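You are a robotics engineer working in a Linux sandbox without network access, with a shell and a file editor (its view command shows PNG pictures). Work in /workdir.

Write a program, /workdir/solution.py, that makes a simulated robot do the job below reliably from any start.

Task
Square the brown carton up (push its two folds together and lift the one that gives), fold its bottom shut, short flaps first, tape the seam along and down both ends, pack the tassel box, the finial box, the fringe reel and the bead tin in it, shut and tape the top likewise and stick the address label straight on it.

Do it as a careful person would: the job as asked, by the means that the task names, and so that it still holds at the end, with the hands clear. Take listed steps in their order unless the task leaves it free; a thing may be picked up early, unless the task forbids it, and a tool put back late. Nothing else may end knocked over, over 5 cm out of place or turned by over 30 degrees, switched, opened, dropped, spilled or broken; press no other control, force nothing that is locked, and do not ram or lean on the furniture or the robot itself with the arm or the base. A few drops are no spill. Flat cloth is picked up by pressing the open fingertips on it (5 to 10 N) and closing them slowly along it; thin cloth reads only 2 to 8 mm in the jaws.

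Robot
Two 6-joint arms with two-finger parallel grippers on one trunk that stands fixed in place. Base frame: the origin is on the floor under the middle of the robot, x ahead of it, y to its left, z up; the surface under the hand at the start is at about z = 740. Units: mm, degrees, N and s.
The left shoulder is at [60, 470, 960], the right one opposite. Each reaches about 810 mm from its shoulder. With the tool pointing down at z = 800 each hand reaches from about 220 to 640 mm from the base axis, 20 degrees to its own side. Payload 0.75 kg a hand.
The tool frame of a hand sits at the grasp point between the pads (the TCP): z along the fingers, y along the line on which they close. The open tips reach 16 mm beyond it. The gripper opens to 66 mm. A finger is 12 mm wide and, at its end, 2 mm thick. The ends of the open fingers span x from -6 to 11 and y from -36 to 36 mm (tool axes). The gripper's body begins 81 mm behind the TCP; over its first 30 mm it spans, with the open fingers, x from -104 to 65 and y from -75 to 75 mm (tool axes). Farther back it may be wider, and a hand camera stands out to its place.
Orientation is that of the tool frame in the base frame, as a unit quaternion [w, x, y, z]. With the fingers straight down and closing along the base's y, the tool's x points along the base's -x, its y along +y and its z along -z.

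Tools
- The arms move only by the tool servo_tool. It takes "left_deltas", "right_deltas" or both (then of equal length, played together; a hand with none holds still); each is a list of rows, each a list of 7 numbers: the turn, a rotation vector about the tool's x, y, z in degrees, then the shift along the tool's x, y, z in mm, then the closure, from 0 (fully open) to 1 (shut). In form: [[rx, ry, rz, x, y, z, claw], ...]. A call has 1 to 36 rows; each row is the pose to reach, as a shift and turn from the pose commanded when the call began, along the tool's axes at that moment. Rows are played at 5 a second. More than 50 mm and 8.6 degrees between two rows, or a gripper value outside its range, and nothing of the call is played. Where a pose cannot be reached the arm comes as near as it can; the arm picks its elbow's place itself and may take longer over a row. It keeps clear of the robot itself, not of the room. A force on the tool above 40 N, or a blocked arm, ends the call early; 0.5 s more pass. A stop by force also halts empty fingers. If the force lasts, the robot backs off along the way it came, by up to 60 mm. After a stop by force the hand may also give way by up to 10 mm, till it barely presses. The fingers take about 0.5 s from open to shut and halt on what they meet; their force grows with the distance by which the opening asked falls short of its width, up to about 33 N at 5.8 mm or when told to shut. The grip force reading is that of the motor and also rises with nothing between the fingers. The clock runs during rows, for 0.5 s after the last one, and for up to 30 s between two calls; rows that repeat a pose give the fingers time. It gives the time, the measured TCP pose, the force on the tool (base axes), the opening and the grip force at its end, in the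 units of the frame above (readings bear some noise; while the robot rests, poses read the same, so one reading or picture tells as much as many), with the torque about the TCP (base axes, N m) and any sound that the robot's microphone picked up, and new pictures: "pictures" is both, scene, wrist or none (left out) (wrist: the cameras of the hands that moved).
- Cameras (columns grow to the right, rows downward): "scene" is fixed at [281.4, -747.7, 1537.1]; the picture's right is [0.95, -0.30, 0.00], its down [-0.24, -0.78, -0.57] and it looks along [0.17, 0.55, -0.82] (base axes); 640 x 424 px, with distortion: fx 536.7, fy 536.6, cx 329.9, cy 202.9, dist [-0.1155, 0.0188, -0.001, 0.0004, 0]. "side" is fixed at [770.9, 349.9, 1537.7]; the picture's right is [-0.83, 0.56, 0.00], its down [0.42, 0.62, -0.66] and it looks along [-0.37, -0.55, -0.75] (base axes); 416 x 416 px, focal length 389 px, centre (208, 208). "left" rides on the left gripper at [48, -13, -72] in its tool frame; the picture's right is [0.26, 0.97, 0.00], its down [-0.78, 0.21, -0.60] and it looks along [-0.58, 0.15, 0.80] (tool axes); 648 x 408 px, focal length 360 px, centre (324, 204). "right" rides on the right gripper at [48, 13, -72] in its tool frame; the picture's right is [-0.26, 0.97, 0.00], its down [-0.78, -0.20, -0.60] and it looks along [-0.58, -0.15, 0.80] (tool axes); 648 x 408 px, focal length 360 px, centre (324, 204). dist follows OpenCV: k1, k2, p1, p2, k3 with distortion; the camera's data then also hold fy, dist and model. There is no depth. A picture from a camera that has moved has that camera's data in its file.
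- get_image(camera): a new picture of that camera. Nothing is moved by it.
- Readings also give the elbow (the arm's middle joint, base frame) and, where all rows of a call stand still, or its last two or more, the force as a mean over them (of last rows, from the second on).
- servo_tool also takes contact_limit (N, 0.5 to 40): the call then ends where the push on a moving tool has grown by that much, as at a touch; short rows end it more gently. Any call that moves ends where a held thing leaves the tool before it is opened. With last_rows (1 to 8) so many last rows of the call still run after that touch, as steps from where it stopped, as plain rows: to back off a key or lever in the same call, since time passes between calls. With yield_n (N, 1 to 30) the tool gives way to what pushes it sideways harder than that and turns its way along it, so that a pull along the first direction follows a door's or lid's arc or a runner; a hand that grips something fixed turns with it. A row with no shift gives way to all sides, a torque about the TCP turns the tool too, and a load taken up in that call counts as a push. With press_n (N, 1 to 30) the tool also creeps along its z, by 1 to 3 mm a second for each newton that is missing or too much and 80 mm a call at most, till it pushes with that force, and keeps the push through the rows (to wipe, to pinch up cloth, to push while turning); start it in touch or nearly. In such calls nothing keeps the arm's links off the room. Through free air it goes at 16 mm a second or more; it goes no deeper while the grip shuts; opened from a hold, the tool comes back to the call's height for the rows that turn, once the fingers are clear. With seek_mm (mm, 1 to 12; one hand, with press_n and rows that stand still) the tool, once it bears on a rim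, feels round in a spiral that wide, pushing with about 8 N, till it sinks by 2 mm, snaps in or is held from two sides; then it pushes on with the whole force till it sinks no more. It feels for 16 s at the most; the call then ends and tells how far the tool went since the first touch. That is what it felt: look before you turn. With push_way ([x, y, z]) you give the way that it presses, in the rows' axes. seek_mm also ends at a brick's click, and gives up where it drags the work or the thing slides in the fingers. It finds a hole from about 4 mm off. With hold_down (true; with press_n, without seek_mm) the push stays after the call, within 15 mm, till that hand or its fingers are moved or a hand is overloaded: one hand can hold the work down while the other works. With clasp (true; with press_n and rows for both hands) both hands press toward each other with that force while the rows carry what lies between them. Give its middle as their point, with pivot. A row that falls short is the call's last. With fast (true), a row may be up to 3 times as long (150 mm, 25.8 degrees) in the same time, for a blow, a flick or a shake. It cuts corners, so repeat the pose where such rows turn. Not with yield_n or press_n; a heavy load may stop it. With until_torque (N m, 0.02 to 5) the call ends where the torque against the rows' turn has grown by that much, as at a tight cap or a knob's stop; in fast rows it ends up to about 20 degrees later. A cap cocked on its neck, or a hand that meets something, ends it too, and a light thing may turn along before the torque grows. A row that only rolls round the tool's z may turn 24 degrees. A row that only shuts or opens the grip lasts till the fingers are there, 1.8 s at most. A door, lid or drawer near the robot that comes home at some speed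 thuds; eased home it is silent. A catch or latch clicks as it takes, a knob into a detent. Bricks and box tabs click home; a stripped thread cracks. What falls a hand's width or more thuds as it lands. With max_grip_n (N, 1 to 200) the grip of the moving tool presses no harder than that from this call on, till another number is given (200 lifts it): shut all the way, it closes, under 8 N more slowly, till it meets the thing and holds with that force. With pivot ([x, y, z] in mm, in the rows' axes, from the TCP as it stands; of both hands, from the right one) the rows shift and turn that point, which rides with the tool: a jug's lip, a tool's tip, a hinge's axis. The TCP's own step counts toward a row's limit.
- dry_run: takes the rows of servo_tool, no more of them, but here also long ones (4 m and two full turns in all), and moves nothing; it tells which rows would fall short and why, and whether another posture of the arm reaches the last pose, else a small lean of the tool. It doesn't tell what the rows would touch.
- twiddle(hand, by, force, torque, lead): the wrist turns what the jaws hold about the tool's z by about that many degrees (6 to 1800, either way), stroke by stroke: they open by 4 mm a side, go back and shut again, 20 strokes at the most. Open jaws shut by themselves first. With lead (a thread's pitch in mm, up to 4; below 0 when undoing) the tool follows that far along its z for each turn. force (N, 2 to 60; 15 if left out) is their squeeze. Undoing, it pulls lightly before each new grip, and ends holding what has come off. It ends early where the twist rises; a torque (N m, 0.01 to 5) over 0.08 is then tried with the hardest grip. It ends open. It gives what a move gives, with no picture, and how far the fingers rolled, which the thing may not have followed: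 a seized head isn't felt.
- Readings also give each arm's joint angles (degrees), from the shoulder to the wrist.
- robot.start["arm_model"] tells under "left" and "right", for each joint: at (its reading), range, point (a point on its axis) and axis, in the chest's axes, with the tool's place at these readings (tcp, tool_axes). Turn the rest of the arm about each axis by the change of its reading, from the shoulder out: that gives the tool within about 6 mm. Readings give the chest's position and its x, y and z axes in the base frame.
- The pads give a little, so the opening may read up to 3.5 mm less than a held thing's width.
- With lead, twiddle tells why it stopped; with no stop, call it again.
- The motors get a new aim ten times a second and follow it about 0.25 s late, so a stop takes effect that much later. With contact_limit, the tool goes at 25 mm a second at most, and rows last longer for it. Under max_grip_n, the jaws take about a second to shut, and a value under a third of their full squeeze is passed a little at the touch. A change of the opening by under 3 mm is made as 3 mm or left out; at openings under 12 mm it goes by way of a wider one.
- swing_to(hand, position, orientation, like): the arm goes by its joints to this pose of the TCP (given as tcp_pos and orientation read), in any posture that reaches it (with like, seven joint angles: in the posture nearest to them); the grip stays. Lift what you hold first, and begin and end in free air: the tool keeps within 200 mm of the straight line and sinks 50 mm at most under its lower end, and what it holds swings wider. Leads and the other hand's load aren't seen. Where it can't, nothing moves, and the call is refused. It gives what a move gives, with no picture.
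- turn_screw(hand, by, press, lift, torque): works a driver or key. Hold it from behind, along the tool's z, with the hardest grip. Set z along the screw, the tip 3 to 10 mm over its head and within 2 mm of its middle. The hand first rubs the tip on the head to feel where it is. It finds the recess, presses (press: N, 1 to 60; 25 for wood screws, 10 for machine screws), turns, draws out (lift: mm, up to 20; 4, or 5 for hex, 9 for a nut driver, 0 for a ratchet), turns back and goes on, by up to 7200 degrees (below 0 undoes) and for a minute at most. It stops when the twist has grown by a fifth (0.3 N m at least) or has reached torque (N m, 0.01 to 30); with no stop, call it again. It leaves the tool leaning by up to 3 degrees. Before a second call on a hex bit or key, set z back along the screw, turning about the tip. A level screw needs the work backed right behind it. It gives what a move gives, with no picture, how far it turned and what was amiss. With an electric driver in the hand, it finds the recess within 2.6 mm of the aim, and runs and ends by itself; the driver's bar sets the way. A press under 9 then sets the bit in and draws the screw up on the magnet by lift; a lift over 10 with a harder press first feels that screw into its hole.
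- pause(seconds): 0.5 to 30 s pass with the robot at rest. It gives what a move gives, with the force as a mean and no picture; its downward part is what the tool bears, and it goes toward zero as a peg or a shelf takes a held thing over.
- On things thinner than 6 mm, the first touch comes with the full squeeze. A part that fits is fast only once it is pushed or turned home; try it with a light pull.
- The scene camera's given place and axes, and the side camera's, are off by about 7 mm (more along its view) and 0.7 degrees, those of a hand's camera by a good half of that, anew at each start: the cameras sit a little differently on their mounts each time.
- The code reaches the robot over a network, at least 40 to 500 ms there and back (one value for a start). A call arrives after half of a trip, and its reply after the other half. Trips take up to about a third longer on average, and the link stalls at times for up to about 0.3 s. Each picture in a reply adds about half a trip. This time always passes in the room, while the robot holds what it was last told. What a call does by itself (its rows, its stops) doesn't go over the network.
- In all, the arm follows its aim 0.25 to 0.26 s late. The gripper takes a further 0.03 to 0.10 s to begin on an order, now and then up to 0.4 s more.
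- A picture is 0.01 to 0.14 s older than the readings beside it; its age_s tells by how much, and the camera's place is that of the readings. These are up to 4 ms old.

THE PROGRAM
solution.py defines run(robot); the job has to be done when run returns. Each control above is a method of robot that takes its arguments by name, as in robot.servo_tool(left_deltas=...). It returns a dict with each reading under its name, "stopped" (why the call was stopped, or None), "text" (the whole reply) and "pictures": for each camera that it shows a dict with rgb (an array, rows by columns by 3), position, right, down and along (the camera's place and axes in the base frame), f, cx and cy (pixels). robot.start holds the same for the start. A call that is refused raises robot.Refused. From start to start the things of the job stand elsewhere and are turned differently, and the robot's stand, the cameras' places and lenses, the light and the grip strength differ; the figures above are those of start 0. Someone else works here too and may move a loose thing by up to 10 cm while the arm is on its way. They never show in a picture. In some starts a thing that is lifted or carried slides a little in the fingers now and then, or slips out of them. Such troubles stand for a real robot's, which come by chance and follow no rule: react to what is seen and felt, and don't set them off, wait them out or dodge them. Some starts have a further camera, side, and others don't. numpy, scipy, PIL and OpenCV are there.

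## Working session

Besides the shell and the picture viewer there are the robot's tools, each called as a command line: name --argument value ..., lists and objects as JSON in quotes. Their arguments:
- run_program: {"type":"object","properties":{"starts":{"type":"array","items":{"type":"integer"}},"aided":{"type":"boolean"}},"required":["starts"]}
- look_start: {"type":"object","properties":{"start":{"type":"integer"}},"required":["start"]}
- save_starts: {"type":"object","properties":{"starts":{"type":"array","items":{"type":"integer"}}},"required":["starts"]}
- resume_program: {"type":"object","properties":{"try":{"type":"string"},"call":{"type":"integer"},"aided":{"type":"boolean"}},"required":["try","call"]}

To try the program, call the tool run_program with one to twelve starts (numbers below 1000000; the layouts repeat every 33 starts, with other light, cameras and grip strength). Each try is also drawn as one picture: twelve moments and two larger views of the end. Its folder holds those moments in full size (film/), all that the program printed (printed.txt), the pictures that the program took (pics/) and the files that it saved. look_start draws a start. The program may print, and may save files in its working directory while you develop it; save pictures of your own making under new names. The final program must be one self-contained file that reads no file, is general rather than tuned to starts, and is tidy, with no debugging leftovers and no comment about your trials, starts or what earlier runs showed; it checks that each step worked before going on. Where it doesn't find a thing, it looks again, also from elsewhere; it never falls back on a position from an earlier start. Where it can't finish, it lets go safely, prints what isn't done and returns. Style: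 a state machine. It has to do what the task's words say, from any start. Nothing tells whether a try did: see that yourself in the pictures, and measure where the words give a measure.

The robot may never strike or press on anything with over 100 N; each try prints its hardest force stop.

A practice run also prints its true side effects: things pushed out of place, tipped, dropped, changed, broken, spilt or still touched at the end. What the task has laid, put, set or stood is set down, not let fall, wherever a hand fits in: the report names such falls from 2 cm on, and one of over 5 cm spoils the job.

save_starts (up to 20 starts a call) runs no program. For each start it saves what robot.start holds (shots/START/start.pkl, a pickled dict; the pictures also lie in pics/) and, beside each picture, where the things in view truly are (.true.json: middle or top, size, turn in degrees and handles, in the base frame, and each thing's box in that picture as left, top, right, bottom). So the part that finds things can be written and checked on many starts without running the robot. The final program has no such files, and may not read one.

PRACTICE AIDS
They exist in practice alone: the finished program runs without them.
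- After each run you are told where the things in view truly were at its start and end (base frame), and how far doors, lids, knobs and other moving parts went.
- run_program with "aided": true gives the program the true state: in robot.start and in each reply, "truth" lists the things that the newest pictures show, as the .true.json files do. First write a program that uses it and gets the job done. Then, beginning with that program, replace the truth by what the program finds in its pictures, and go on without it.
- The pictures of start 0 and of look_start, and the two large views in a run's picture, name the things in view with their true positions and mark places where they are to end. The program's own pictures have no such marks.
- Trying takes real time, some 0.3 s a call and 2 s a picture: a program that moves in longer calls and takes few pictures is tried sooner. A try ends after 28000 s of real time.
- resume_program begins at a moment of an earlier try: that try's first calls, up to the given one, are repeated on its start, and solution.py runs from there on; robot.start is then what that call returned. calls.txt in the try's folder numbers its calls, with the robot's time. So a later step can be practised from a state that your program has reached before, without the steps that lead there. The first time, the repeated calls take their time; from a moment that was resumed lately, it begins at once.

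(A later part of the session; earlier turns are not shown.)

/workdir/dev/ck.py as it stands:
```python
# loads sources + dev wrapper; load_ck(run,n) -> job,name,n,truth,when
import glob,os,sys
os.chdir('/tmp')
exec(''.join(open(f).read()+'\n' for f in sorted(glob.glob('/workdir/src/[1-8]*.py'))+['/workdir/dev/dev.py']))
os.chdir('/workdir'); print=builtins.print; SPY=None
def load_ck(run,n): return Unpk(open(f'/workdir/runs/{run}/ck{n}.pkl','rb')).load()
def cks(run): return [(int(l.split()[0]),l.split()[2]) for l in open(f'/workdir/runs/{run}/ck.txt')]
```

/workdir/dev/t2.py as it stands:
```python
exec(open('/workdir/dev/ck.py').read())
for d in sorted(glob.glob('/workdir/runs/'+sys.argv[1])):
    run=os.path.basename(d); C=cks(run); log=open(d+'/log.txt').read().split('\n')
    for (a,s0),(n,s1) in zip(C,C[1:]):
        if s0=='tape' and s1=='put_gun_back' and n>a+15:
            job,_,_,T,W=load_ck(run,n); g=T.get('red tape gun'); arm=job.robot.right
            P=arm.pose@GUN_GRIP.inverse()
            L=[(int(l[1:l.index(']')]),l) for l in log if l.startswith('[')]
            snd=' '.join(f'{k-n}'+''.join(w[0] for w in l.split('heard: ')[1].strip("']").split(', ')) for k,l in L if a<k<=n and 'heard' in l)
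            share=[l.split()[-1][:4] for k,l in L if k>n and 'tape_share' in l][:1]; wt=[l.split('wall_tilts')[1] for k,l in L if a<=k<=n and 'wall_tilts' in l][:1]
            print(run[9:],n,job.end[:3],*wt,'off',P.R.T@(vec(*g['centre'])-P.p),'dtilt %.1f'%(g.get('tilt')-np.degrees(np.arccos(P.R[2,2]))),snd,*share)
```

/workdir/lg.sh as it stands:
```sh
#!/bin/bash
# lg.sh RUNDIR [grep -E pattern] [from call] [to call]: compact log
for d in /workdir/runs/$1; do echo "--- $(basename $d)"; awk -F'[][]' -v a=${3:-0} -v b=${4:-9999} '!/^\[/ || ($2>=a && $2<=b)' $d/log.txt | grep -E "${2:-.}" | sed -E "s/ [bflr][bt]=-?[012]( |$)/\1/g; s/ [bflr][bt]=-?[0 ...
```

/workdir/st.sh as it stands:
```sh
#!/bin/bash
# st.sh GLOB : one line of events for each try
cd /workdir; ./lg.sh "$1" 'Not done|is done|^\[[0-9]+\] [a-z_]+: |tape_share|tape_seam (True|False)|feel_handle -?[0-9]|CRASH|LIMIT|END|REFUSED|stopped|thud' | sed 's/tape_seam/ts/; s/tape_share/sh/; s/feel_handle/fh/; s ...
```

run_program --starts '[2,4,8,19,20,7,15,16,17,22]' --aided true

```text
start 2: the program ran to its end; ended at 838 s after 386 calls; force stops 0; side effects: none; picture: runs/071_start2/film.png
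truly, at the start (base frame, mm): tassel box middle [284.0, 7.0, 755.0], turned 96.0 degrees; brown carton inside top [460.0, -179.0, 828.0], turned -100.0 degrees; finial box middle [383.0, 15.0, 757.0], turned -130.0 degrees; fringe reel middle [376.0, 284.0, 759.0], turned -137.0 degrees; bead tin middle [343.0, 122.0, 757.0], turned 140.0 degrees; address label middle [510.0, 83.0, 815.0], turned -111.0 degrees; label feeder middle [534.0, 74.0, 777.0], turned -111.0 degrees; brown carton left bottom flap middle [422.0, -137.0, 749.0], turned to 0.0 degrees (shut 90.0, open 0.0); brown carton front bottom flap middle [412.0, -171.0, 742.0], turned to 0.0 degrees (shut 90.0, open 0.0); brown carton back bottom flap middle [382.0, -338.0, 752.0], turned to 0.0 degrees (shut 90.0, open 0.0); brown carton left wall middle [510.0, -152.0, 749.0], turned to 2.0 degrees (shut 90.0, open 0.0); brown carton right bottom flap middle [380.0, -373.0, 745.0], turned to -0.0 degrees (shut 90.0, open 0.0); brown carton back wall middle [475.0, -354.0, 752.0], turned to 178.0 degrees (shut 90.0, open 0.0); brown carton right wall middle [468.0, -389.0, 745.0], turned to 2.0 degrees (shut 90.0, open 0.0); brown carton left top flap middle [599.0, -168.0, 749.0], turned to 0.0 degrees (shut 90.0, open 0.0); brown carton front top flap middle [596.0, -203.0, 742.0], turned to 0.0 degrees (shut 90.0, open 0.0)
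truly, at the end (base frame, mm): brown carton middle [442.0, -94.0, 792.0], turned -48.0 degrees; address label middle [399.0, -116.0, 845.0], turned -138.0 degrees; brown carton left top flap middle [322.0, -92.0, 838.0], turned to 91.4 degrees (shut 90.0, open 0.0); brown carton right top flap middle [429.0, -208.0, 839.0], turned to 90.0 degrees (shut 90.0, open 0.0); brown carton left wall middle [294.0, -60.0, 792.0], turned to 91.4 degrees (shut 90.0, open 0.0); brown carton back top flap middle [342.0, -178.0, 843.0], turned to 90.3 degrees (shut 90.0, open 0.0); brown carton front top flap middle [410.0, -123.0, 843.0], turned to 90.3 degrees (shut 90.0, open 0.0); label feeder middle [534.0, 74.0, 777.0], turned -111.0 degrees; brown carton right wall middle [457.0, -241.0, 792.0], turned to 91.4 degrees (shut 90.0, open 0.0); brown carton back wall middle [310.0, -207.0, 792.0], turned to 88.6 degrees (shut 90.0, open 0.0); red tape gun middle [506.0, -569.0, 769.0], turned -19.0 degrees
truly, parts that move: brown carton left bottom flap turns from 90 (shut) to 0 (open) degrees: 0 at the start, 0 to 167.4 on the way, 89.8 at the end; brown carton front bottom flap turns from 90 (shut) to 0 (open) degrees: 0 at the start, 0 to 90.3 on the way, 90.2 at the end; brown carton back bottom flap turns from 90 (shut) to 0 (open) degrees: 0 at the start, 0 to 90.3 on the way, 90.2 at the end; brown carton left wall turns from 90 (shut) to 0 (open) degrees: 2 at the start, 2 to 135 on the way, 91.4 at the end; brown carton right bottom flap turns from 90 (shut) to 0 (open) degrees: -0 at the start, -0 to 159.2 on the way, 89.7 at the end; brown carton back wall turns from 90 (shut) to 0 (open) degrees: 178 at the start, 45 to 178 on the way, 88.6 at the end; brown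 carton right wall turns from 90 (shut) to 0 (open) degrees: 2 at the start, 2 to 135 on the way, 91.4 at the end; brown carton left top flap turns from 90 (shut) to 0 (open) degrees: 0 at the start, 0 to 167.3 on the way, 91.4 at the end

start 4: the program ran to its end; ended at 844 s after 413 calls; force stops 0; side effects: none; picture: runs/071_start4/film.png
truly, at the start (base frame, mm): brown carton middle [484.0, -269.0, 742.0], turned -79.0 degrees; tassel box middle [321.0, -124.0, 755.0], turned -1.0 degrees; brown carton inside top [440.0, -277.0, 828.0], turned -79.0 degrees; finial box middle [307.0, 62.0, 757.0], turned 97.0 degrees; fringe reel middle [505.0, 170.0, 759.0], turned -1.0 degrees; bead tin middle [411.0, 60.0, 757.0], turned 74.0 degrees; address label middle [515.0, 11.0, 815.0], turned -87.0 degrees; brown carton left bottom flap middle [389.0, -251.0, 749.0], turned to 0.0 degrees (shut 90.0, open 0.0); brown carton front bottom flap middle [391.0, -286.0, 742.0], turned to 0.0 degrees (shut 90.0, open 0.0); brown carton left wall middle [477.0, -235.0, 749.0], turned to 2.0 degrees (shut 90.0, open 0.0); brown carton back bottom flap middle [422.0, -453.0, 752.0], turned to 0.0 degrees (shut 90.0, open 0.0); brown carton back wall middle [515.0, -436.0, 752.0], turned to 178.0 degrees (shut 90.0, open 0.0); brown carton left top flap middle [566.0, -218.0, 749.0], turned to 0.0 degrees (shut 90.0, open 0.0); brown carton front top flap middle [576.0, -252.0, 742.0], turned to 0.0 degrees (shut 90.0, open 0.0); brown carton right bottom flap middle [433.0, -487.0, 745.0], turned to -0.0 degrees (shut 90.0, open 0.0); brown carton right wall middle [521.0, -471.0, 745.0], turned to 2.0 degrees (shut 90.0, open 0.0)
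truly, at the end (base frame, mm): brown carton middle [460.0, -91.0, 792.0], turned -41.0 degrees; address label middle [421.0, -116.0, 845.0], turned -131.0 degrees; brown carton left top flap middle [342.0, -105.0, 838.0], turned to 91.1 degrees (shut 90.0, open 0.0); brown carton back top flap middle [372.0, -188.0, 843.0], turned to 90.3 degrees (shut 90.0, open 0.0); brown carton right top flap middle [462.0, -206.0, 839.0], turned to 90.0 degrees (shut 90.0, open 0.0); brown carton left wall middle [310.0, -76.0, 792.0], turned to 91.2 degrees (shut 90.0, open 0.0); brown carton front top flap middle [432.0, -124.0, 843.0], turned to 90.3 degrees (shut 90.0, open 0.0); brown carton back wall middle [344.0, -220.0, 792.0], turned to 88.8 degrees (shut 90.0, open 0.0); label feeder middle [541.0, 13.0, 777.0], turned -87.0 degrees; brown carton right wall middle [494.0, -235.0, 792.0], turned to 91.2 degrees (shut 90.0, open 0.0); red tape gun middle [528.0, -671.0, 769.0], turned 25.0 degrees
truly, parts that move: brown carton left bottom flap turns from 90 (shut) to 0 (open) degrees: 0 at the start, 0 to 167.4 on the way, 89.8 at the end; brown carton front bottom flap turns from 90 (shut) to 0 (open) degrees: 0 at the start, 0 to 90.3 on the way, 90.2 at the end; brown carton left wall turns from 90 (shut) to 0 (open) degrees: 2 at the start, 2 to 135 on the way, 91.2 at the end; brown carton back bottom flap turns from 90 (shut) to 0 (open) degrees: 0 at the start, 0 to 90.3 on the way, 90.2 at the end; brown carton back wall turns from 90 (shut) to 0 (open) degrees: 178 at the start, 45 to 178 on the way, 88.8 at the end; brown carton left top flap turns from 90 (shut) to 0 (open) degrees: 0 at the start, 0 to 167.7 on the way, 91.1 at the end; brown carton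 front top flap turns from 90 (shut) to 0 (open) degrees: 0 at the start, 0 to 90.3 on the way, 90.3 at the end; brown carton right bottom flap turns from 90 (shut) to 0 (open) degrees: -0 at the start, -0 to 159.2 on the way, 89.7 at the end

start 8: the program ran to its end; ended at 1009 s after 399 calls; force stops 0; side effects: none; picture: runs/071_start8/film.png
truly, at the start (base frame, mm): tassel box middle [447.0, 123.0, 755.0], turned -85.0 degrees; brown carton inside top [448.0, -154.0, 828.0], turned -101.0 degrees; finial box middle [339.0, 137.0, 757.0], turned 140.0 degrees; fringe reel middle [474.0, 19.0, 759.0], turned -69.0 degrees; bead tin middle [457.0, 229.0, 757.0], turned 92.0 degrees; address label middle [590.0, 80.0, 815.0], turned -90.0 degrees; brown carton left bottom flap middle [411.0, -110.0, 749.0], turned to 0.0 degrees (shut 90.0, open 0.0); brown carton front bottom flap middle [400.0, -144.0, 742.0], turned to 0.0 degrees (shut 90.0, open 0.0); label feeder middle [616.0, 80.0, 777.0], turned -90.0 degrees; brown carton left wall middle [499.0, -128.0, 749.0], turned to 2.0 degrees (shut 90.0, open 0.0); brown carton back bottom flap middle [367.0, -311.0, 752.0], turned to 0.0 degrees (shut 90.0, open 0.0); brown carton right bottom flap middle [364.0, -346.0, 745.0], turned to -0.0 degrees (shut 90.0, open 0.0); brown carton left top flap middle [587.0, -145.0, 749.0], turned to 0.0 degrees (shut 90.0, open 0.0); brown carton back wall middle [459.0, -329.0, 752.0], turned to 178.0 degrees (shut 90.0, open 0.0); brown carton front top flap middle [584.0, -180.0, 742.0], turned to 0.0 degrees (shut 90.0, open 0.0)
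truly, at the end (base frame, mm): brown carton middle [448.0, -97.0, 792.0], turned -39.0 degrees; address label middle [406.0, -126.0, 845.0], turned -129.0 degrees; brown carton left top flap middle [329.0, -114.0, 837.0], turned to 92.8 degrees (shut 90.0, open 0.0); brown carton back top flap middle [362.0, -194.0, 843.0], turned to 90.3 degrees (shut 90.0, open 0.0); brown carton right top flap middle [454.0, -210.0, 839.0], turned to 90.0 degrees (shut 90.0, open 0.0); brown carton front top flap middle [421.0, -130.0, 843.0], turned to 90.3 degrees (shut 90.0, open 0.0); brown carton left wall middle [297.0, -86.0, 792.0], turned to 92.0 degrees (shut 90.0, open 0.0); brown carton back wall middle [335.0, -228.0, 792.0], turned to 88.0 degrees (shut 90.0, open 0.0); brown carton right wall middle [486.0, -239.0, 792.0], turned to 92.0 degrees (shut 90.0, open 0.0); red tape gun middle [511.0, -590.0, 769.0], turned 4.0 degrees; label feeder middle [616.0, 80.0, 777.0], turned -90.0 degrees
truly, parts that move: brown carton left bottom flap turns from 90 (shut) to 0 (open) degrees: 0 at the start, 0 to 167.4 on the way, 89.8 at the end; brown carton front bottom flap turns from 90 (shut) to 0 (open) degrees: 0 at the start, 0 to 90.3 on the way, 90.2 at the end; brown carton left wall turns from 90 (shut) to 0 (open) degrees: 2 at the start, 2 to 135 on the way, 92 at the end; brown carton back bottom flap turns from 90 (shut) to 0 (open) degrees: 0 at the start, 0 to 90.3 on the way, 90.2 at the end; brown carton right bottom flap turns from 90 (shut) to 0 (open) degrees: -0 at the start, -0 to 158.6 on the way, 89.7 at the end; brown carton left top flap turns from 90 (shut) to 0 (open) degrees: 0 at the start, 0 to 167.7 on the way, 92.8 at the end; brown carton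 back wall turns from 90 (shut) to 0 (open) degrees: 178 at the start, 45 to 178 on the way, 88 at the end; brown carton front top flap turns from 90 (shut) to 0 (open) degrees: 0 at the start, 0 to 90.3 on the way, 90.3 at the end

start 19: the program ran to its end; ended at 879 s after 413 calls; force stops 0; side effects: none; picture: runs/071_start19/film.png
truly, at the start (base frame, mm): brown carton middle [414.0, -144.0, 742.0], turned -70.0 degrees; tassel box middle [308.0, 151.0, 755.0], turned 73.0 degrees; brown carton inside top [373.0, -159.0, 828.0], turned -70.0 degrees; finial box middle [297.0, 273.0, 757.0], turned 95.0 degrees; fringe reel middle [405.0, 111.0, 759.0], turned 97.0 degrees; bead tin middle [456.0, 207.0, 757.0], turned -106.0 degrees; address label middle [568.0, 132.0, 815.0], turned -107.0 degrees; brown carton left bottom flap middle [318.0, -141.0, 749.0], turned to 0.0 degrees (shut 90.0, open 0.0); brown carton front bottom flap middle [326.0, -176.0, 742.0], turned to 0.0 degrees (shut 90.0, open 0.0); brown carton left wall middle [402.0, -111.0, 749.0], turned to 2.0 degrees (shut 90.0, open 0.0); label feeder middle [593.0, 124.0, 777.0], turned -107.0 degrees; brown carton left top flap middle [487.0, -80.0, 749.0], turned to 0.0 degrees (shut 90.0, open 0.0); brown carton back bottom flap middle [384.0, -335.0, 752.0], turned to 0.0 degrees (shut 90.0, open 0.0); brown carton back wall middle [473.0, -303.0, 752.0], turned to 178.0 degrees (shut 90.0, open 0.0); brown carton front top flap middle [503.0, -111.0, 742.0], turned to 0.0 degrees (shut 90.0, open 0.0); brown carton back top flap middle [561.0, -271.0, 752.0], turned to 0.0 degrees (shut 90.0, open 0.0)
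truly, at the end (base frame, mm): brown carton middle [447.0, -103.0, 792.0], turned -44.0 degrees; address label middle [401.0, -128.0, 845.0], turned -134.0 degrees; brown carton left top flap middle [328.0, -110.0, 838.0], turned to 91.1 degrees (shut 90.0, open 0.0); red tape gun middle [435.0, -533.0, 769.0], turned 3.0 degrees; brown carton right top flap middle [442.0, -218.0, 839.0], turned to 90.0 degrees (shut 90.0, open 0.0); brown carton left wall middle [297.0, -79.0, 792.0], turned to 91.1 degrees (shut 90.0, open 0.0); brown carton back top flap middle [353.0, -194.0, 843.0], turned to 90.2 degrees (shut 90.0, open 0.0); brown carton front top flap middle [417.0, -134.0, 843.0], turned to 90.3 degrees (shut 90.0, open 0.0); brown carton back wall middle [323.0, -225.0, 792.0], turned to 88.9 degrees (shut 90.0, open 0.0); brown carton right wall middle [472.0, -249.0, 792.0], turned to 91.1 degrees (shut 90.0, open 0.0); label feeder middle [593.0, 124.0, 777.0], turned -107.0 degrees
truly, parts that move: brown carton left bottom flap turns from 90 (shut) to 0 (open) degrees: 0 at the start, 0 to 167.6 on the way, 89.8 at the end; brown carton front bottom flap turns from 90 (shut) to 0 (open) degrees: 0 at the start, -0.7 to 90.3 on the way, 90.2 at the end; brown carton left wall turns from 90 (shut) to 0 (open) degrees: 2 at the start, 2 to 135 on the way, 91.1 at the end; brown carton left top flap turns from 90 (shut) to 0 (open) degrees: 0 at the start, 0 to 167.2 on the way, 91.1 at the end; brown carton back bottom flap turns from 90 (shut) to 0 (open) degrees: 0 at the start, -1 to 90.3 on the way, 90.1 at the end; brown carton back wall turns from 90 (shut) to 0 (open) degrees: 178 at the start, 45 to 178 on the way, 88.9 at the end; brown carton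 front top flap turns from 90 (shut) to 0 (open) degrees: 0 at the start, 0 to 90.3 on the way, 90.3 at the end; brown carton back top flap turns from 90 (shut) to 0 (open) degrees: 0 at the start, -4.2 to 90.3 on the way, 90.2 at the end

start 20: the program ran to its end; ended at 944 s after 382 calls; force stops 0; side effects: none; picture: runs/071_start20/film.png
truly, at the start (base frame, mm): brown carton middle [394.0, -109.0, 742.0], turned -94.0 degrees; tassel box middle [310.0, 131.0, 755.0], turned 99.0 degrees; brown carton inside top [349.0, -106.0, 828.0], turned -94.0 degrees; finial box middle [355.0, 305.0, 757.0], turned 37.0 degrees; fringe reel middle [401.0, 105.0, 759.0], turned -123.0 degrees; bead tin middle [222.0, 140.0, 757.0], turned 107.0 degrees; address label middle [522.0, 163.0, 815.0], turned -76.0 degrees; brown carton left bottom flap middle [306.0, -68.0, 749.0], turned to 0.0 degrees (shut 90.0, open 0.0); brown carton front bottom flap middle [300.0, -103.0, 742.0], turned to 0.0 degrees (shut 90.0, open 0.0); brown carton left wall middle [396.0, -74.0, 749.0], turned to 2.0 degrees (shut 90.0, open 0.0); brown carton left top flap middle [485.0, -79.0, 749.0], turned to 0.0 degrees (shut 90.0, open 0.0); brown carton front top flap middle [487.0, -114.0, 742.0], turned to 0.0 degrees (shut 90.0, open 0.0); brown carton back bottom flap middle [289.0, -272.0, 752.0], turned to 0.0 degrees (shut 90.0, open 0.0); brown carton back wall middle [383.0, -278.0, 752.0], turned to 178.0 degrees (shut 90.0, open 0.0); brown carton right bottom flap middle [291.0, -308.0, 745.0], turned to -0.0 degrees (shut 90.0, open 0.0); brown carton right wall middle [381.0, -313.0, 745.0], turned to 2.0 degrees (shut 90.0, open 0.0)
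truly, at the end (base frame, mm): brown carton middle [439.0, -82.0, 792.0], turned -46.0 degrees; address label middle [395.0, -106.0, 845.0], turned -137.0 degrees; red tape gun middle [409.0, -499.0, 769.0], turned 26.0 degrees; brown carton left top flap middle [319.0, -84.0, 838.0], turned to 92.1 degrees (shut 90.0, open 0.0); brown carton right top flap middle [430.0, -196.0, 839.0], turned to 90.0 degrees (shut 90.0, open 0.0); brown carton left wall middle [291.0, -52.0, 792.0], turned to 91.7 degrees (shut 90.0, open 0.0); brown carton back top flap middle [341.0, -168.0, 843.0], turned to 90.3 degrees (shut 90.0, open 0.0); brown carton front top flap middle [408.0, -112.0, 843.0], turned to 90.3 degrees (shut 90.0, open 0.0); label feeder middle [548.0, 169.0, 777.0], turned -76.0 degrees; brown carton right wall middle [459.0, -228.0, 792.0], turned to 91.7 degrees (shut 90.0, open 0.0); brown carton back wall middle [310.0, -198.0, 792.0], turned to 88.3 degrees (shut 90.0, open 0.0)
truly, parts that move: brown carton left bottom flap turns from 90 (shut) to 0 (open) degrees: 0 at the start, 0 to 167.5 on the way, 89.8 at the end; brown carton front bottom flap turns from 90 (shut) to 0 (open) degrees: 0 at the start, 0 to 90.3 on the way, 90.1 at the end; brown carton left wall turns from 90 (shut) to 0 (open) degrees: 2 at the start, 2 to 135 on the way, 91.7 at the end; brown carton left top flap turns from 90 (shut) to 0 (open) degrees: 0 at the start, 0 to 166.7 on the way, 92.1 at the end; brown carton front top flap turns from 90 (shut) to 0 (open) degrees: 0 at the start, 0 to 90.3 on the way, 90.3 at the end; brown carton back bottom flap turns from 90 (shut) to 0 (open) degrees: 0 at the start, 0 to 90.3 on the way, 90.2 at the end; brown carton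 back wall turns from 90 (shut) to 0 (open) degrees: 178 at the start, 45 to 178 on the way, 88.3 at the end; brown carton right bottom flap turns from 90 (shut) to 0 (open) degrees: -0 at the start, -0 to 159.1 on the way, 89.7 at the end

start 7: the program ran to its end; ended at 1234 s after 570 calls; force stops 0; side effects: none; picture: runs/071_start7/film.png
truly, at the start (base frame, mm): brown carton middle [461.0, -154.0, 742.0], turned -98.0 degrees; tassel box middle [345.0, 42.0, 755.0], turned 170.0 degrees; brown carton inside top [416.0, -148.0, 828.0], turned -98.0 degrees; finial box middle [318.0, 248.0, 757.0], turned 74.0 degrees; fringe reel middle [439.0, 51.0, 759.0], turned 179.0 degrees; bead tin middle [434.0, 249.0, 757.0], turned -46.0 degrees; address label middle [546.0, 135.0, 815.0], turned -65.0 degrees; brown carton front bottom flap middle [368.0, -142.0, 742.0], turned to 0.0 degrees (shut 90.0, open 0.0); brown carton left bottom flap middle [376.0, -107.0, 749.0], turned to 0.0 degrees (shut 90.0, open 0.0); brown carton back bottom flap middle [345.0, -310.0, 752.0], turned to 0.0 degrees (shut 90.0, open 0.0); brown carton left wall middle [465.0, -119.0, 749.0], turned to 2.0 degrees (shut 90.0, open 0.0); brown carton back wall middle [438.0, -323.0, 752.0], turned to 178.0 degrees (shut 90.0, open 0.0); brown carton front top flap middle [554.0, -167.0, 742.0], turned to 0.0 degrees (shut 90.0, open 0.0); brown carton left top flap middle [555.0, -132.0, 749.0], turned to 0.0 degrees (shut 90.0, open 0.0); brown carton back top flap middle [531.0, -335.0, 752.0], turned to 0.0 degrees (shut 90.0, open 0.0); red tape gun middle [485.0, -524.0, 769.0], turned -4.0 degrees
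truly, at the end (base frame, mm): brown carton middle [446.0, -93.0, 792.0], turned -48.0 degrees; address label middle [405.0, -113.0, 845.0], turned -139.0 degrees; brown carton left top flap middle [327.0, -91.0, 838.0], turned to 91.3 degrees (shut 90.0, open 0.0); brown carton right top flap middle [432.0, -208.0, 839.0], turned to 90.0 degrees (shut 90.0, open 0.0); brown carton left wall middle [299.0, -59.0, 792.0], turned to 91.0 degrees (shut 90.0, open 0.0); brown carton back top flap middle [346.0, -178.0, 843.0], turned to 90.3 degrees (shut 90.0, open 0.0); brown carton front top flap middle [413.0, -122.0, 843.0], turned to 90.3 degrees (shut 90.0, open 0.0); label feeder middle [570.0, 146.0, 777.0], turned -65.0 degrees; red tape gun middle [494.0, -527.0, 769.0], turned -5.0 degrees; brown carton right wall middle [460.0, -241.0, 792.0], turned to 91.0 degrees (shut 90.0, open 0.0); brown carton back wall middle [314.0, -206.0, 792.0], turned to 89.0 degrees (shut 90.0, open 0.0)
truly, parts that move: brown carton front bottom flap turns from 90 (shut) to 0 (open) degrees: 0 at the start, 0 to 90.3 on the way, 90.2 at the end; brown carton left bottom flap turns from 90 (shut) to 0 (open) degrees: 0 at the start, 0 to 167.5 on the way, 89.8 at the end; brown carton back bottom flap turns from 90 (shut) to 0 (open) degrees: 0 at the start, 0 to 90.3 on the way, 90.2 at the end; brown carton left wall turns from 90 (shut) to 0 (open) degrees: 2 at the start, 2 to 135 on the way, 91 at the end; brown carton back wall turns from 90 (shut) to 0 (open) degrees: 178 at the start, 45 to 178 on the way, 89 at the end; brown carton front top flap turns from 90 (shut) to 0 (open) degrees: 0 at the start, -1.1 to 90.3 on the way, 90.3 at the end; brown carton left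 top flap turns from 90 (shut) to 0 (open) degrees: 0 at the start, 0 to 168 on the way, 91.3 at the end; brown carton back top flap turns from 90 (shut) to 0 (open) degrees: 0 at the start, -4.7 to 90.3 on the way, 90.3 at the end

start 15: the program ran to its end; ended at 1083 s after 473 calls; force stops 0; side effects: none; picture: runs/071_start15/film.png
truly, at the start (base frame, mm): tassel box middle [286.0, 13.0, 755.0], turned 88.0 degrees; brown carton inside top [472.0, -206.0, 828.0], turned -85.0 degrees; finial box middle [379.0, 65.0, 757.0], turned 19.0 degrees; fringe reel middle [445.0, -21.0, 759.0], turned -8.0 degrees; bead tin middle [445.0, 197.0, 757.0], turned -27.0 degrees; address label middle [573.0, 32.0, 815.0], turned -83.0 degrees; brown carton left bottom flap middle [424.0, -175.0, 749.0], turned to 0.0 degrees (shut 90.0, open 0.0); label feeder middle [599.0, 35.0, 777.0], turned -83.0 degrees; brown carton front bottom flap middle [423.0, -210.0, 742.0], turned to 0.0 degrees (shut 90.0, open 0.0); brown carton back bottom flap middle [437.0, -379.0, 752.0], turned to 0.0 degrees (shut 90.0, open 0.0); brown carton left wall middle [513.0, -167.0, 749.0], turned to 2.0 degrees (shut 90.0, open 0.0); brown carton right bottom flap middle [444.0, -414.0, 745.0], turned to -0.0 degrees (shut 90.0, open 0.0); brown carton back wall middle [531.0, -372.0, 752.0], turned to 178.0 degrees (shut 90.0, open 0.0); brown carton right wall middle [534.0, -407.0, 745.0], turned to 2.0 degrees (shut 90.0, open 0.0); brown carton left top flap middle [603.0, -160.0, 749.0], turned to 0.0 degrees (shut 90.0, open 0.0); brown carton front top flap middle [610.0, -194.0, 742.0], turned to 0.0 degrees (shut 90.0, open 0.0)
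truly, at the end (base frame, mm): brown carton middle [449.0, -99.0, 792.0], turned -46.0 degrees; address label middle [406.0, -122.0, 845.0], turned -136.0 degrees; brown carton left top flap middle [330.0, -101.0, 838.0], turned to 91.8 degrees (shut 90.0, open 0.0); brown carton right top flap middle [440.0, -213.0, 839.0], turned to 90.0 degrees (shut 90.0, open 0.0); brown carton left wall middle [301.0, -69.0, 792.0], turned to 91.4 degrees (shut 90.0, open 0.0); brown carton front top flap middle [418.0, -128.0, 843.0], turned to 90.3 degrees (shut 90.0, open 0.0); brown carton back top flap middle [352.0, -185.0, 843.0], turned to 90.3 degrees (shut 90.0, open 0.0); brown carton right wall middle [469.0, -245.0, 792.0], turned to 91.4 degrees (shut 90.0, open 0.0); brown carton back wall middle [321.0, -215.0, 792.0], turned to 88.6 degrees (shut 90.0, open 0.0); label feeder middle [599.0, 35.0, 777.0], turned -83.0 degrees; red tape gun middle [507.0, -641.0, 769.0], turned 8.0 degrees
truly, parts that move: brown carton left bottom flap turns from 90 (shut) to 0 (open) degrees: 0 at the start, 0 to 167.8 on the way, 89.8 at the end; brown carton front bottom flap turns from 90 (shut) to 0 (open) degrees: 0 at the start, 0 to 90.3 on the way, 90.2 at the end; brown carton back bottom flap turns from 90 (shut) to 0 (open) degrees: 0 at the start, 0 to 90.3 on the way, 90.2 at the end; brown carton left wall turns from 90 (shut) to 0 (open) degrees: 2 at the start, 2 to 135 on the way, 91.4 at the end; brown carton right bottom flap turns from 90 (shut) to 0 (open) degrees: -0 at the start, -0 to 158.8 on the way, 89.7 at the end; brown carton back wall turns from 90 (shut) to 0 (open) degrees: 178 at the start, 45 to 178 on the way, 88.6 at the end; brown carton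 right wall turns from 90 (shut) to 0 (open) degrees: 2 at the start, 2 to 135 on the way, 91.4 at the end; brown carton left top flap turns from 90 (shut) to 0 (open) degrees: 0 at the start, 0 to 167.2 on the way, 91.8 at the end

start 16: the program ran to its end; ended at 827 s after 389 calls; force stops 0; side effects: none; picture: runs/071_start16/film.png
truly, at the start (base frame, mm): brown carton middle [361.0, -197.0, 742.0], turned -76.0 degrees; tassel box middle [317.0, 7.0, 755.0], turned 57.0 degrees; brown carton inside top [318.0, -208.0, 828.0], turned -76.0 degrees; finial box middle [318.0, 140.0, 757.0], turned -17.0 degrees; fringe reel middle [426.0, 39.0, 759.0], turned -143.0 degrees; bead tin middle [419.0, 237.0, 757.0], turned -19.0 degrees; address label middle [559.0, 98.0, 815.0], turned -79.0 degrees; brown carton back wall middle [402.0, -362.0, 752.0], turned to 178.0 degrees (shut 90.0, open 0.0); brown carton back top flap middle [493.0, -339.0, 752.0], turned to 0.0 degrees (shut 90.0, open 0.0); brown carton left wall middle [353.0, -163.0, 749.0], turned to 2.0 degrees (shut 90.0, open 0.0); brown carton back bottom flap middle [311.0, -384.0, 752.0], turned to 0.0 degrees (shut 90.0, open 0.0); brown carton right wall middle [411.0, -396.0, 745.0], turned to 2.0 degrees (shut 90.0, open 0.0); brown carton front top flap middle [452.0, -174.0, 742.0], turned to 0.0 degrees (shut 90.0, open 0.0); brown carton left top flap middle [440.0, -141.0, 749.0], turned to 0.0 degrees (shut 90.0, open 0.0); brown carton front bottom flap middle [270.0, -220.0, 742.0], turned to 0.0 degrees (shut 90.0, open 0.0); brown carton right top flap middle [498.0, -374.0, 745.0], turned to -0.0 degrees (shut 90.0, open 0.0)
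truly, at the end (base frame, mm): brown carton middle [450.0, -100.0, 792.0], turned -47.0 degrees; address label middle [411.0, -121.0, 845.0], turned -137.0 degrees; brown carton left top flap middle [331.0, -100.0, 838.0], turned to 91.2 degrees (shut 90.0, open 0.0); brown carton right top flap middle [439.0, -214.0, 839.0], turned to 90.0 degrees (shut 90.0, open 0.0); brown carton back top flap middle [352.0, -186.0, 843.0], turned to 90.3 degrees (shut 90.0, open 0.0); brown carton left wall middle [302.0, -68.0, 792.0], turned to 91.3 degrees (shut 90.0, open 0.0); brown carton front top flap middle [418.0, -129.0, 843.0], turned to 90.3 degrees (shut 90.0, open 0.0); brown carton right wall middle [468.0, -247.0, 792.0], turned to 91.3 degrees (shut 90.0, open 0.0); label feeder middle [584.0, 103.0, 777.0], turned -79.0 degrees; brown carton back wall middle [320.0, -215.0, 792.0], turned to 88.7 degrees (shut 90.0, open 0.0); red tape gun middle [503.0, -593.0, 769.0], turned 7.0 degrees
truly, parts that move: brown carton back wall turns from 90 (shut) to 0 (open) degrees: 178 at the start, 45 to 178 on the way, 88.7 at the end; brown carton back top flap turns from 90 (shut) to 0 (open) degrees: 0 at the start, -3.4 to 90.3 on the way, 90.3 at the end; brown carton left wall turns from 90 (shut) to 0 (open) degrees: 2 at the start, 2 to 135 on the way, 91.3 at the end; brown carton back bottom flap turns from 90 (shut) to 0 (open) degrees: 0 at the start, 0 to 90.3 on the way, 90.1 at the end; brown carton right wall turns from 90 (shut) to 0 (open) degrees: 2 at the start, 2 to 135 on the way, 91.3 at the end; brown carton front top flap turns from 90 (shut) to 0 (open) degrees: 0 at the start, 0 to 90.3 on the way, 90.3 at the end; brown carton left top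 flap turns from 90 (shut) to 0 (open) degrees: 0 at the start, 0 to 167.3 on the way, 91.2 at the end; brown carton front bottom flap turns from 90 (shut) to 0 (open) degrees: 0 at the start, 0 to 90.3 on the way, 90.2 at the end

start 17: the program ran to its end; ended at 895 s after 419 calls; force stops 0; side effects: none; picture: runs/071_start17/film.png
truly, at the start (base frame, mm): brown carton middle [425.0, -108.0, 742.0], turned -88.0 degrees; tassel box middle [306.0, 80.0, 755.0], turned -57.0 degrees; brown carton inside top [381.0, -110.0, 828.0], turned -88.0 degrees; finial box middle [469.0, 182.0, 757.0], turned -80.0 degrees; fringe reel middle [482.0, 82.0, 759.0], turned 108.0 degrees; bead tin middle [311.0, 283.0, 757.0], turned -62.0 degrees; address label middle [579.0, 127.0, 815.0], turned -79.0 degrees; brown carton back bottom flap middle [338.0, -281.0, 752.0], turned to 0.0 degrees (shut 90.0, open 0.0); brown carton back wall middle [432.0, -278.0, 752.0], turned to 178.0 degrees (shut 90.0, open 0.0); brown carton front bottom flap middle [332.0, -112.0, 742.0], turned to 0.0 degrees (shut 90.0, open 0.0); brown carton left bottom flap middle [334.0, -76.0, 749.0], turned to 0.0 degrees (shut 90.0, open 0.0); brown carton left wall middle [424.0, -73.0, 749.0], turned to 2.0 degrees (shut 90.0, open 0.0); brown carton right bottom flap middle [344.0, -316.0, 745.0], turned to -0.0 degrees (shut 90.0, open 0.0); brown carton right wall middle [434.0, -313.0, 745.0], turned to 2.0 degrees (shut 90.0, open 0.0); brown carton back top flap middle [526.0, -274.0, 752.0], turned to 0.0 degrees (shut 90.0, open 0.0); brown carton front top flap middle [519.0, -104.0, 742.0], turned to 0.0 degrees (shut 90.0, open 0.0)
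truly, at the end (base frame, mm): brown carton middle [456.0, -94.0, 792.0], turned -43.0 degrees; address label middle [414.0, -119.0, 845.0], turned -133.0 degrees; brown carton left top flap middle [337.0, -103.0, 838.0], turned to 91.3 degrees (shut 90.0, open 0.0); brown carton right top flap middle [453.0, -209.0, 839.0], turned to 90.0 degrees (shut 90.0, open 0.0); brown carton back top flap middle [363.0, -186.0, 843.0], turned to 90.2 degrees (shut 90.0, open 0.0); brown carton left wall middle [306.0, -72.0, 792.0], turned to 91.3 degrees (shut 90.0, open 0.0); brown carton front top flap middle [426.0, -125.0, 843.0], turned to 90.3 degrees (shut 90.0, open 0.0); brown carton back wall middle [334.0, -218.0, 792.0], turned to 88.7 degrees (shut 90.0, open 0.0); brown carton right wall middle [483.0, -239.0, 792.0], turned to 91.3 degrees (shut 90.0, open 0.0); red tape gun middle [535.0, -539.0, 769.0], turned -15.0 degrees; label feeder middle [605.0, 132.0, 777.0], turned -79.0 degrees
truly, parts that move: brown carton back bottom flap turns from 90 (shut) to 0 (open) degrees: 0 at the start, 0 to 90.3 on the way, 90.2 at the end; brown carton back wall turns from 90 (shut) to 0 (open) degrees: 178 at the start, 45 to 178 on the way, 88.7 at the end; brown carton front bottom flap turns from 90 (shut) to 0 (open) degrees: 0 at the start, 0 to 90.3 on the way, 90.2 at the end; brown carton left bottom flap turns from 90 (shut) to 0 (open) degrees: 0 at the start, 0 to 167.4 on the way, 89.8 at the end; brown carton left wall turns from 90 (shut) to 0 (open) degrees: 2 at the start, 2 to 135 on the way, 91.3 at the end; brown carton right bottom flap turns from 90 (shut) to 0 (open) degrees: -0 at the start, -0 to 159 on the way, 89.7 at the end; brown carton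 right wall turns from 90 (shut) to 0 (open) degrees: 2 at the start, 2 to 135 on the way, 91.3 at the end; brown carton back top flap turns from 90 (shut) to 0 (open) degrees: 0 at the start, -3.3 to 90.3 on the way, 90.2 at the end

start 22: the program ran to its end; ended at 885 s after 446 calls; force stops 0; side effects: none; picture: runs/071_start22/film.png
truly, at the start (base frame, mm): brown carton middle [488.0, -203.0, 742.0], turned -90.0 degrees; tassel box middle [344.0, 185.0, 755.0], turned -87.0 degrees; brown carton inside top [444.0, -203.0, 828.0], turned -90.0 degrees; finial box middle [306.0, -26.0, 757.0], turned -134.0 degrees; fringe reel middle [427.0, 154.0, 759.0], turned 146.0 degrees; bead tin middle [440.0, -11.0, 757.0], turned -25.0 degrees; address label middle [552.0, 68.0, 815.0], turned -64.0 degrees; brown carton left bottom flap middle [398.0, -168.0, 749.0], turned to 0.0 degrees (shut 90.0, open 0.0); brown carton front bottom flap middle [394.0, -204.0, 742.0], turned to 0.0 degrees (shut 90.0, open 0.0); brown carton left wall middle [488.0, -168.0, 749.0], turned to 2.0 degrees (shut 90.0, open 0.0); brown carton back bottom flap middle [395.0, -373.0, 752.0], turned to 0.0 degrees (shut 90.0, open 0.0); brown carton back wall middle [489.0, -373.0, 752.0], turned to 178.0 degrees (shut 90.0, open 0.0); brown carton right bottom flap middle [399.0, -409.0, 745.0], turned to -0.0 degrees (shut 90.0, open 0.0); brown carton left top flap middle [578.0, -168.0, 749.0], turned to 0.0 degrees (shut 90.0, open 0.0); brown carton front top flap middle [582.0, -203.0, 742.0], turned to 0.0 degrees (shut 90.0, open 0.0); brown carton back top flap middle [582.0, -373.0, 752.0], turned to 0.0 degrees (shut 90.0, open 0.0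)
truly, at the end (base frame, mm): brown carton middle [455.0, -144.0, 792.0], turned -50.0 degrees; address label middle [413.0, -164.0, 845.0], turned -140.0 degrees; brown carton left top flap middle [336.0, -139.0, 839.0], turned to 90.9 degrees (shut 90.0, open 0.0); red tape gun middle [442.0, -561.0, 769.0], turned -9.0 degrees; brown carton right top flap middle [439.0, -258.0, 839.0], turned to 90.0 degrees (shut 90.0, open 0.0); brown carton left wall middle [308.0, -106.0, 792.0], turned to 91.2 degrees (shut 90.0, open 0.0); brown carton back top flap middle [353.0, -226.0, 843.0], turned to 90.2 degrees (shut 90.0, open 0.0); brown carton front top flap middle [422.0, -172.0, 843.0], turned to 90.3 degrees (shut 90.0, open 0.0); label feeder middle [575.0, 79.0, 777.0], turned -64.0 degrees; brown carton right wall middle [466.0, -292.0, 792.0], turned to 91.2 degrees (shut 90.0, open 0.0); brown carton back wall middle [320.0, -254.0, 792.0], turned to 88.8 degrees (shut 90.0, open 0.0)
truly, parts that move: brown carton left bottom flap turns from 90 (shut) to 0 (open) degrees: 0 at the start, 0 to 167.4 on the way, 89.8 at the end; brown carton front bottom flap turns from 90 (shut) to 0 (open) degrees: 0 at the start, 0 to 90.3 on the way, 90.2 at the end; brown carton left wall turns from 90 (shut) to 0 (open) degrees: 2 at the start, 2 to 135 on the way, 91.2 at the end; brown carton back bottom flap turns from 90 (shut) to 0 (open) degrees: 0 at the start, 0 to 90.3 on the way, 90.2 at the end; brown carton back wall turns from 90 (shut) to 0 (open) degrees: 178 at the start, 45 to 178 on the way, 88.8 at the end; brown carton right bottom flap turns from 90 (shut) to 0 (open) degrees: -0 at the start, -0 to 158.9 on the way, 89.7 at the end; brown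 carton left top flap turns from 90 (shut) to 0 (open) degrees: 0 at the start, 0 to 167.1 on the way, 90.9 at the end; brown carton front top flap turns from 90 (shut) to 0 (open) degrees: 0 at the start, 0 to 90.3 on the way, 90.3 at the end
```

```bash
cd /workdir; ./st.sh '071_*'; echo; python3 dev/t2.py '071_*' | cut -c1-130
```

```text
071_start15;40 ! put stopped in row 7 left hand: the held thing left the tool; ;40 make_room: the left hand has lost what it held;182 fh -1.33;204 ts False;217 sh 0.68;237 fh -1.39;259 ts True;272 sh 1.0;292 sh 1.0;292 sh 0.13;411 fh -1.28;433 ts True;445 sh 1.0;473 The job is done.;473 END t=1082;
071_start16;153 fh -1.86;175 ts True;188 sh 1.0;208 sh 1.0;208 sh 0.13;327 fh -1.96;349 ts True;361 sh 1.0;389 The job is done.;389 END t=827;
071_start17;132 fh -1.19;154 ts True;166 sh 1.0;186 sh 1.0;186 sh 0.06;304 fh -1.53;326 ts False;338 sh 0.72;357 fh -1.21;379 ts True;391 sh 1.0;419 The job is done.;419 END t=895;
071_start19;129 fh 4.85;151 ts True;164 sh 1.0;184 sh 1.0;300 fh 4.19;322 ts False;334 sh 0.89;351 fh 5.06;373 ts True;385 sh 1.0;413 The job is done.;413 END t=879;
071_start2;152 fh -2.07;174 ts True;186 sh 1.0;206 sh 1.0;206 sh 0.10;324 fh -2.27;346 ts True;358 sh 1.0;386 The job is done.;386 END t=837;
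071_start20;144 fh -1.89;166 ts True;179 sh 1.0;199 sh 1.0;199 sh 0.31;320 fh -1.76;342 ts True;354 sh 1.0;382 The job is done.;382 END t=942;
071_start22;199 fh -2.30;221 ts True;234 sh 1.0;254 sh 1.0;254 sh 0.24;373 fh -2.75;395 ts True;408 sh 1.0;446 The job is done.;446 END t=884;
071_start4;163 fh -3.99;185 ts True;197 sh 1.0;217 sh 1.0;217 sh 0.17;248 ! pick stopped in row 3 left hand: the held thing left the tool; ;248 pack: the left hand has lost what it held;351 fh -3.67;373 ts True;385 sh 1.0;413 The job is done.;413 END t=844;
071_start7;143 fh -1.96;147 ! take_gun stopped in row 6 right hand: the held thing left the tool; ;147 tape: the right hand has lost what it held;168 fh -1.80;221 fh -2.31;243 ts False;256 sh 0.89;276 fh -2.17;298 ts False;311 sh 0.93;331 fh -2.13;353 ts True;366 sh 1.0;386 sh 1.0;386 sh 0.06;509 fh -2.16;531 ts True;544 sh 1.0;570 The job is done.;570 END t=1234;
071_start8;163 fh -3.16;185 ts True;198 sh 1.0;218 sh 1.0;218 sh 0.17;337 fh -2.90;359 ts True;371 sh 1.0;399 The job is done.;399 END t=1007;

15 204 bot off [1.3 0.4 2.9] dtilt 0.2 -14r -13r -10rrrr -8srr -2s 0.68
15 259 bot off [ 3.3 -0.8 -1.9] dtilt 2.0 -14r -13r -12r -10rrr -8rrr -6r -4r -3r -2s 1.0
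15 433 top off [-1.5 -1.7  0.3] dtilt 1.1 -15r -14sr -13r -10rrr -8rrr -6r -4r -3rsr -2s 1.0
16 175 bot off [-0.3 -0.8  0.9] dtilt 2.0 -14r -13r -12r -10rrr -8rrr -6r -4r -3r -2s 1.0
16 349 top off [-0.9 -0.4  1.5] dtilt 1.9 -15r -14r -13r -12r -10rr -8rrr -6r -4r -3rsr -2s 1.0
17 154 bot off [-2.5 -0.6 -6.1] dtilt 2.1 -14r -13r -10rr -9r -8rr -6r -4r -2s 1.0
17 326 top off [-1.9 -0.2 -4.5] dtilt 0.1 -15r -14r -12r -10sr -8srr -6r -4r -3r -2s 0.72
17 379 top off [-2.2  0.4 -4.3] dtilt 0.2 -15r -14srsr -13r -12r -10rrr -8rrr -6r -4r -3r -2s 1.0
19 151 bot off [6.  3.7 8.1] dtilt 2.2 -14r -13r -12r -10rrr -8rrr -6r -4r -3r -2s 1.0
19 322 top off [-0.   3.   9.9] dtilt 2.2 -15r -14sr -13r -10rr -8srrr -6r -4r -2s 0.89
19 373 top off [ 0.5  1.8 11.4] dtilt 1.3 -15rsr -14sr -13r -10rrr -8rrr -6r -4r -2s 1.0
2 174 bot off [ 1.5 -6.6 -4.7] dtilt 3.2 -14r -13r -12r -10rrr -8rrr -6r -4r -2s 1.0
2 346 top off [ 0.1 -6.3 -1.7] dtilt 2.6 -15r -14sr -13r -10rrr -9r -8rrr -6r -4r -3sr -2s 1.0
20 166 bot off [ 2.9 -0.3  2. ] dtilt 1.3 -14r -13r -12r -10rrr -8rrr -6r -4r -3r -2s 1.0
20 342 top off [-1.7 -0.   2.8] dtilt 1.5 -15r -14sr -13r -12r -10rrr -8rrr -6r -4r -3rsr -2s 1.0
22 221 bot off [ 1.3  0.2 -3.7] dtilt 2.3 -14r -13r -10rrrr -8rrr -6r -4r -3r -2s 1.0
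22 395 top off [ 1.2  1.7 -3.3] dtilt 2.1 -15r -14sr -13r -10rrr -8rrr -6r -4r -3sr -2s 1.0
4 185 bot off [-0.  -5.2 -5.3] dtilt 2.1 -14r -13r -12r -10rrr -8rrr -6r -4r -2s 1.0
4 373 top off [-0.6 -5.5 -5.9] dtilt 2.1 -15r -14sr -13r -12r -10rrr -8rrr -6r -4r -3rsr -2s 1.0
7 243 bot off [ 2.  -0.9 -0.5] dtilt 1.2 -14r -12rr -10rrr -8rrr -2s 0.89
7 298 bot off [ 3.5 -0.6 -6.9] dtilt 3.0 -14r -13r -10rrrr -8rrr -6r -2s 0.93
7 353 bot off [-0.  -1.  -2.7] dtilt 1.2 -14r -13r -10rrr -8rrr -6r -4r -2s 1.0
7 531 top off [ 1.7 -2.1 -2.4] dtilt 1.4 -15r -14sr -13r -10rrr -8rrr -6r -5r -4r -3sr -2s 1.0
8 185 bot off [ 1.4 -5.8  3.8] dtilt 2.4 -14r -13r -10rrrr -8rrr -6r -4r -3r -2s 1.0
8 359 top off [ 0.8 -6.3  3.7] dtilt 2.3 -15r -14sr -13r -10rrr -8rrr -6r -4r -3rsr -2s 1.0
```

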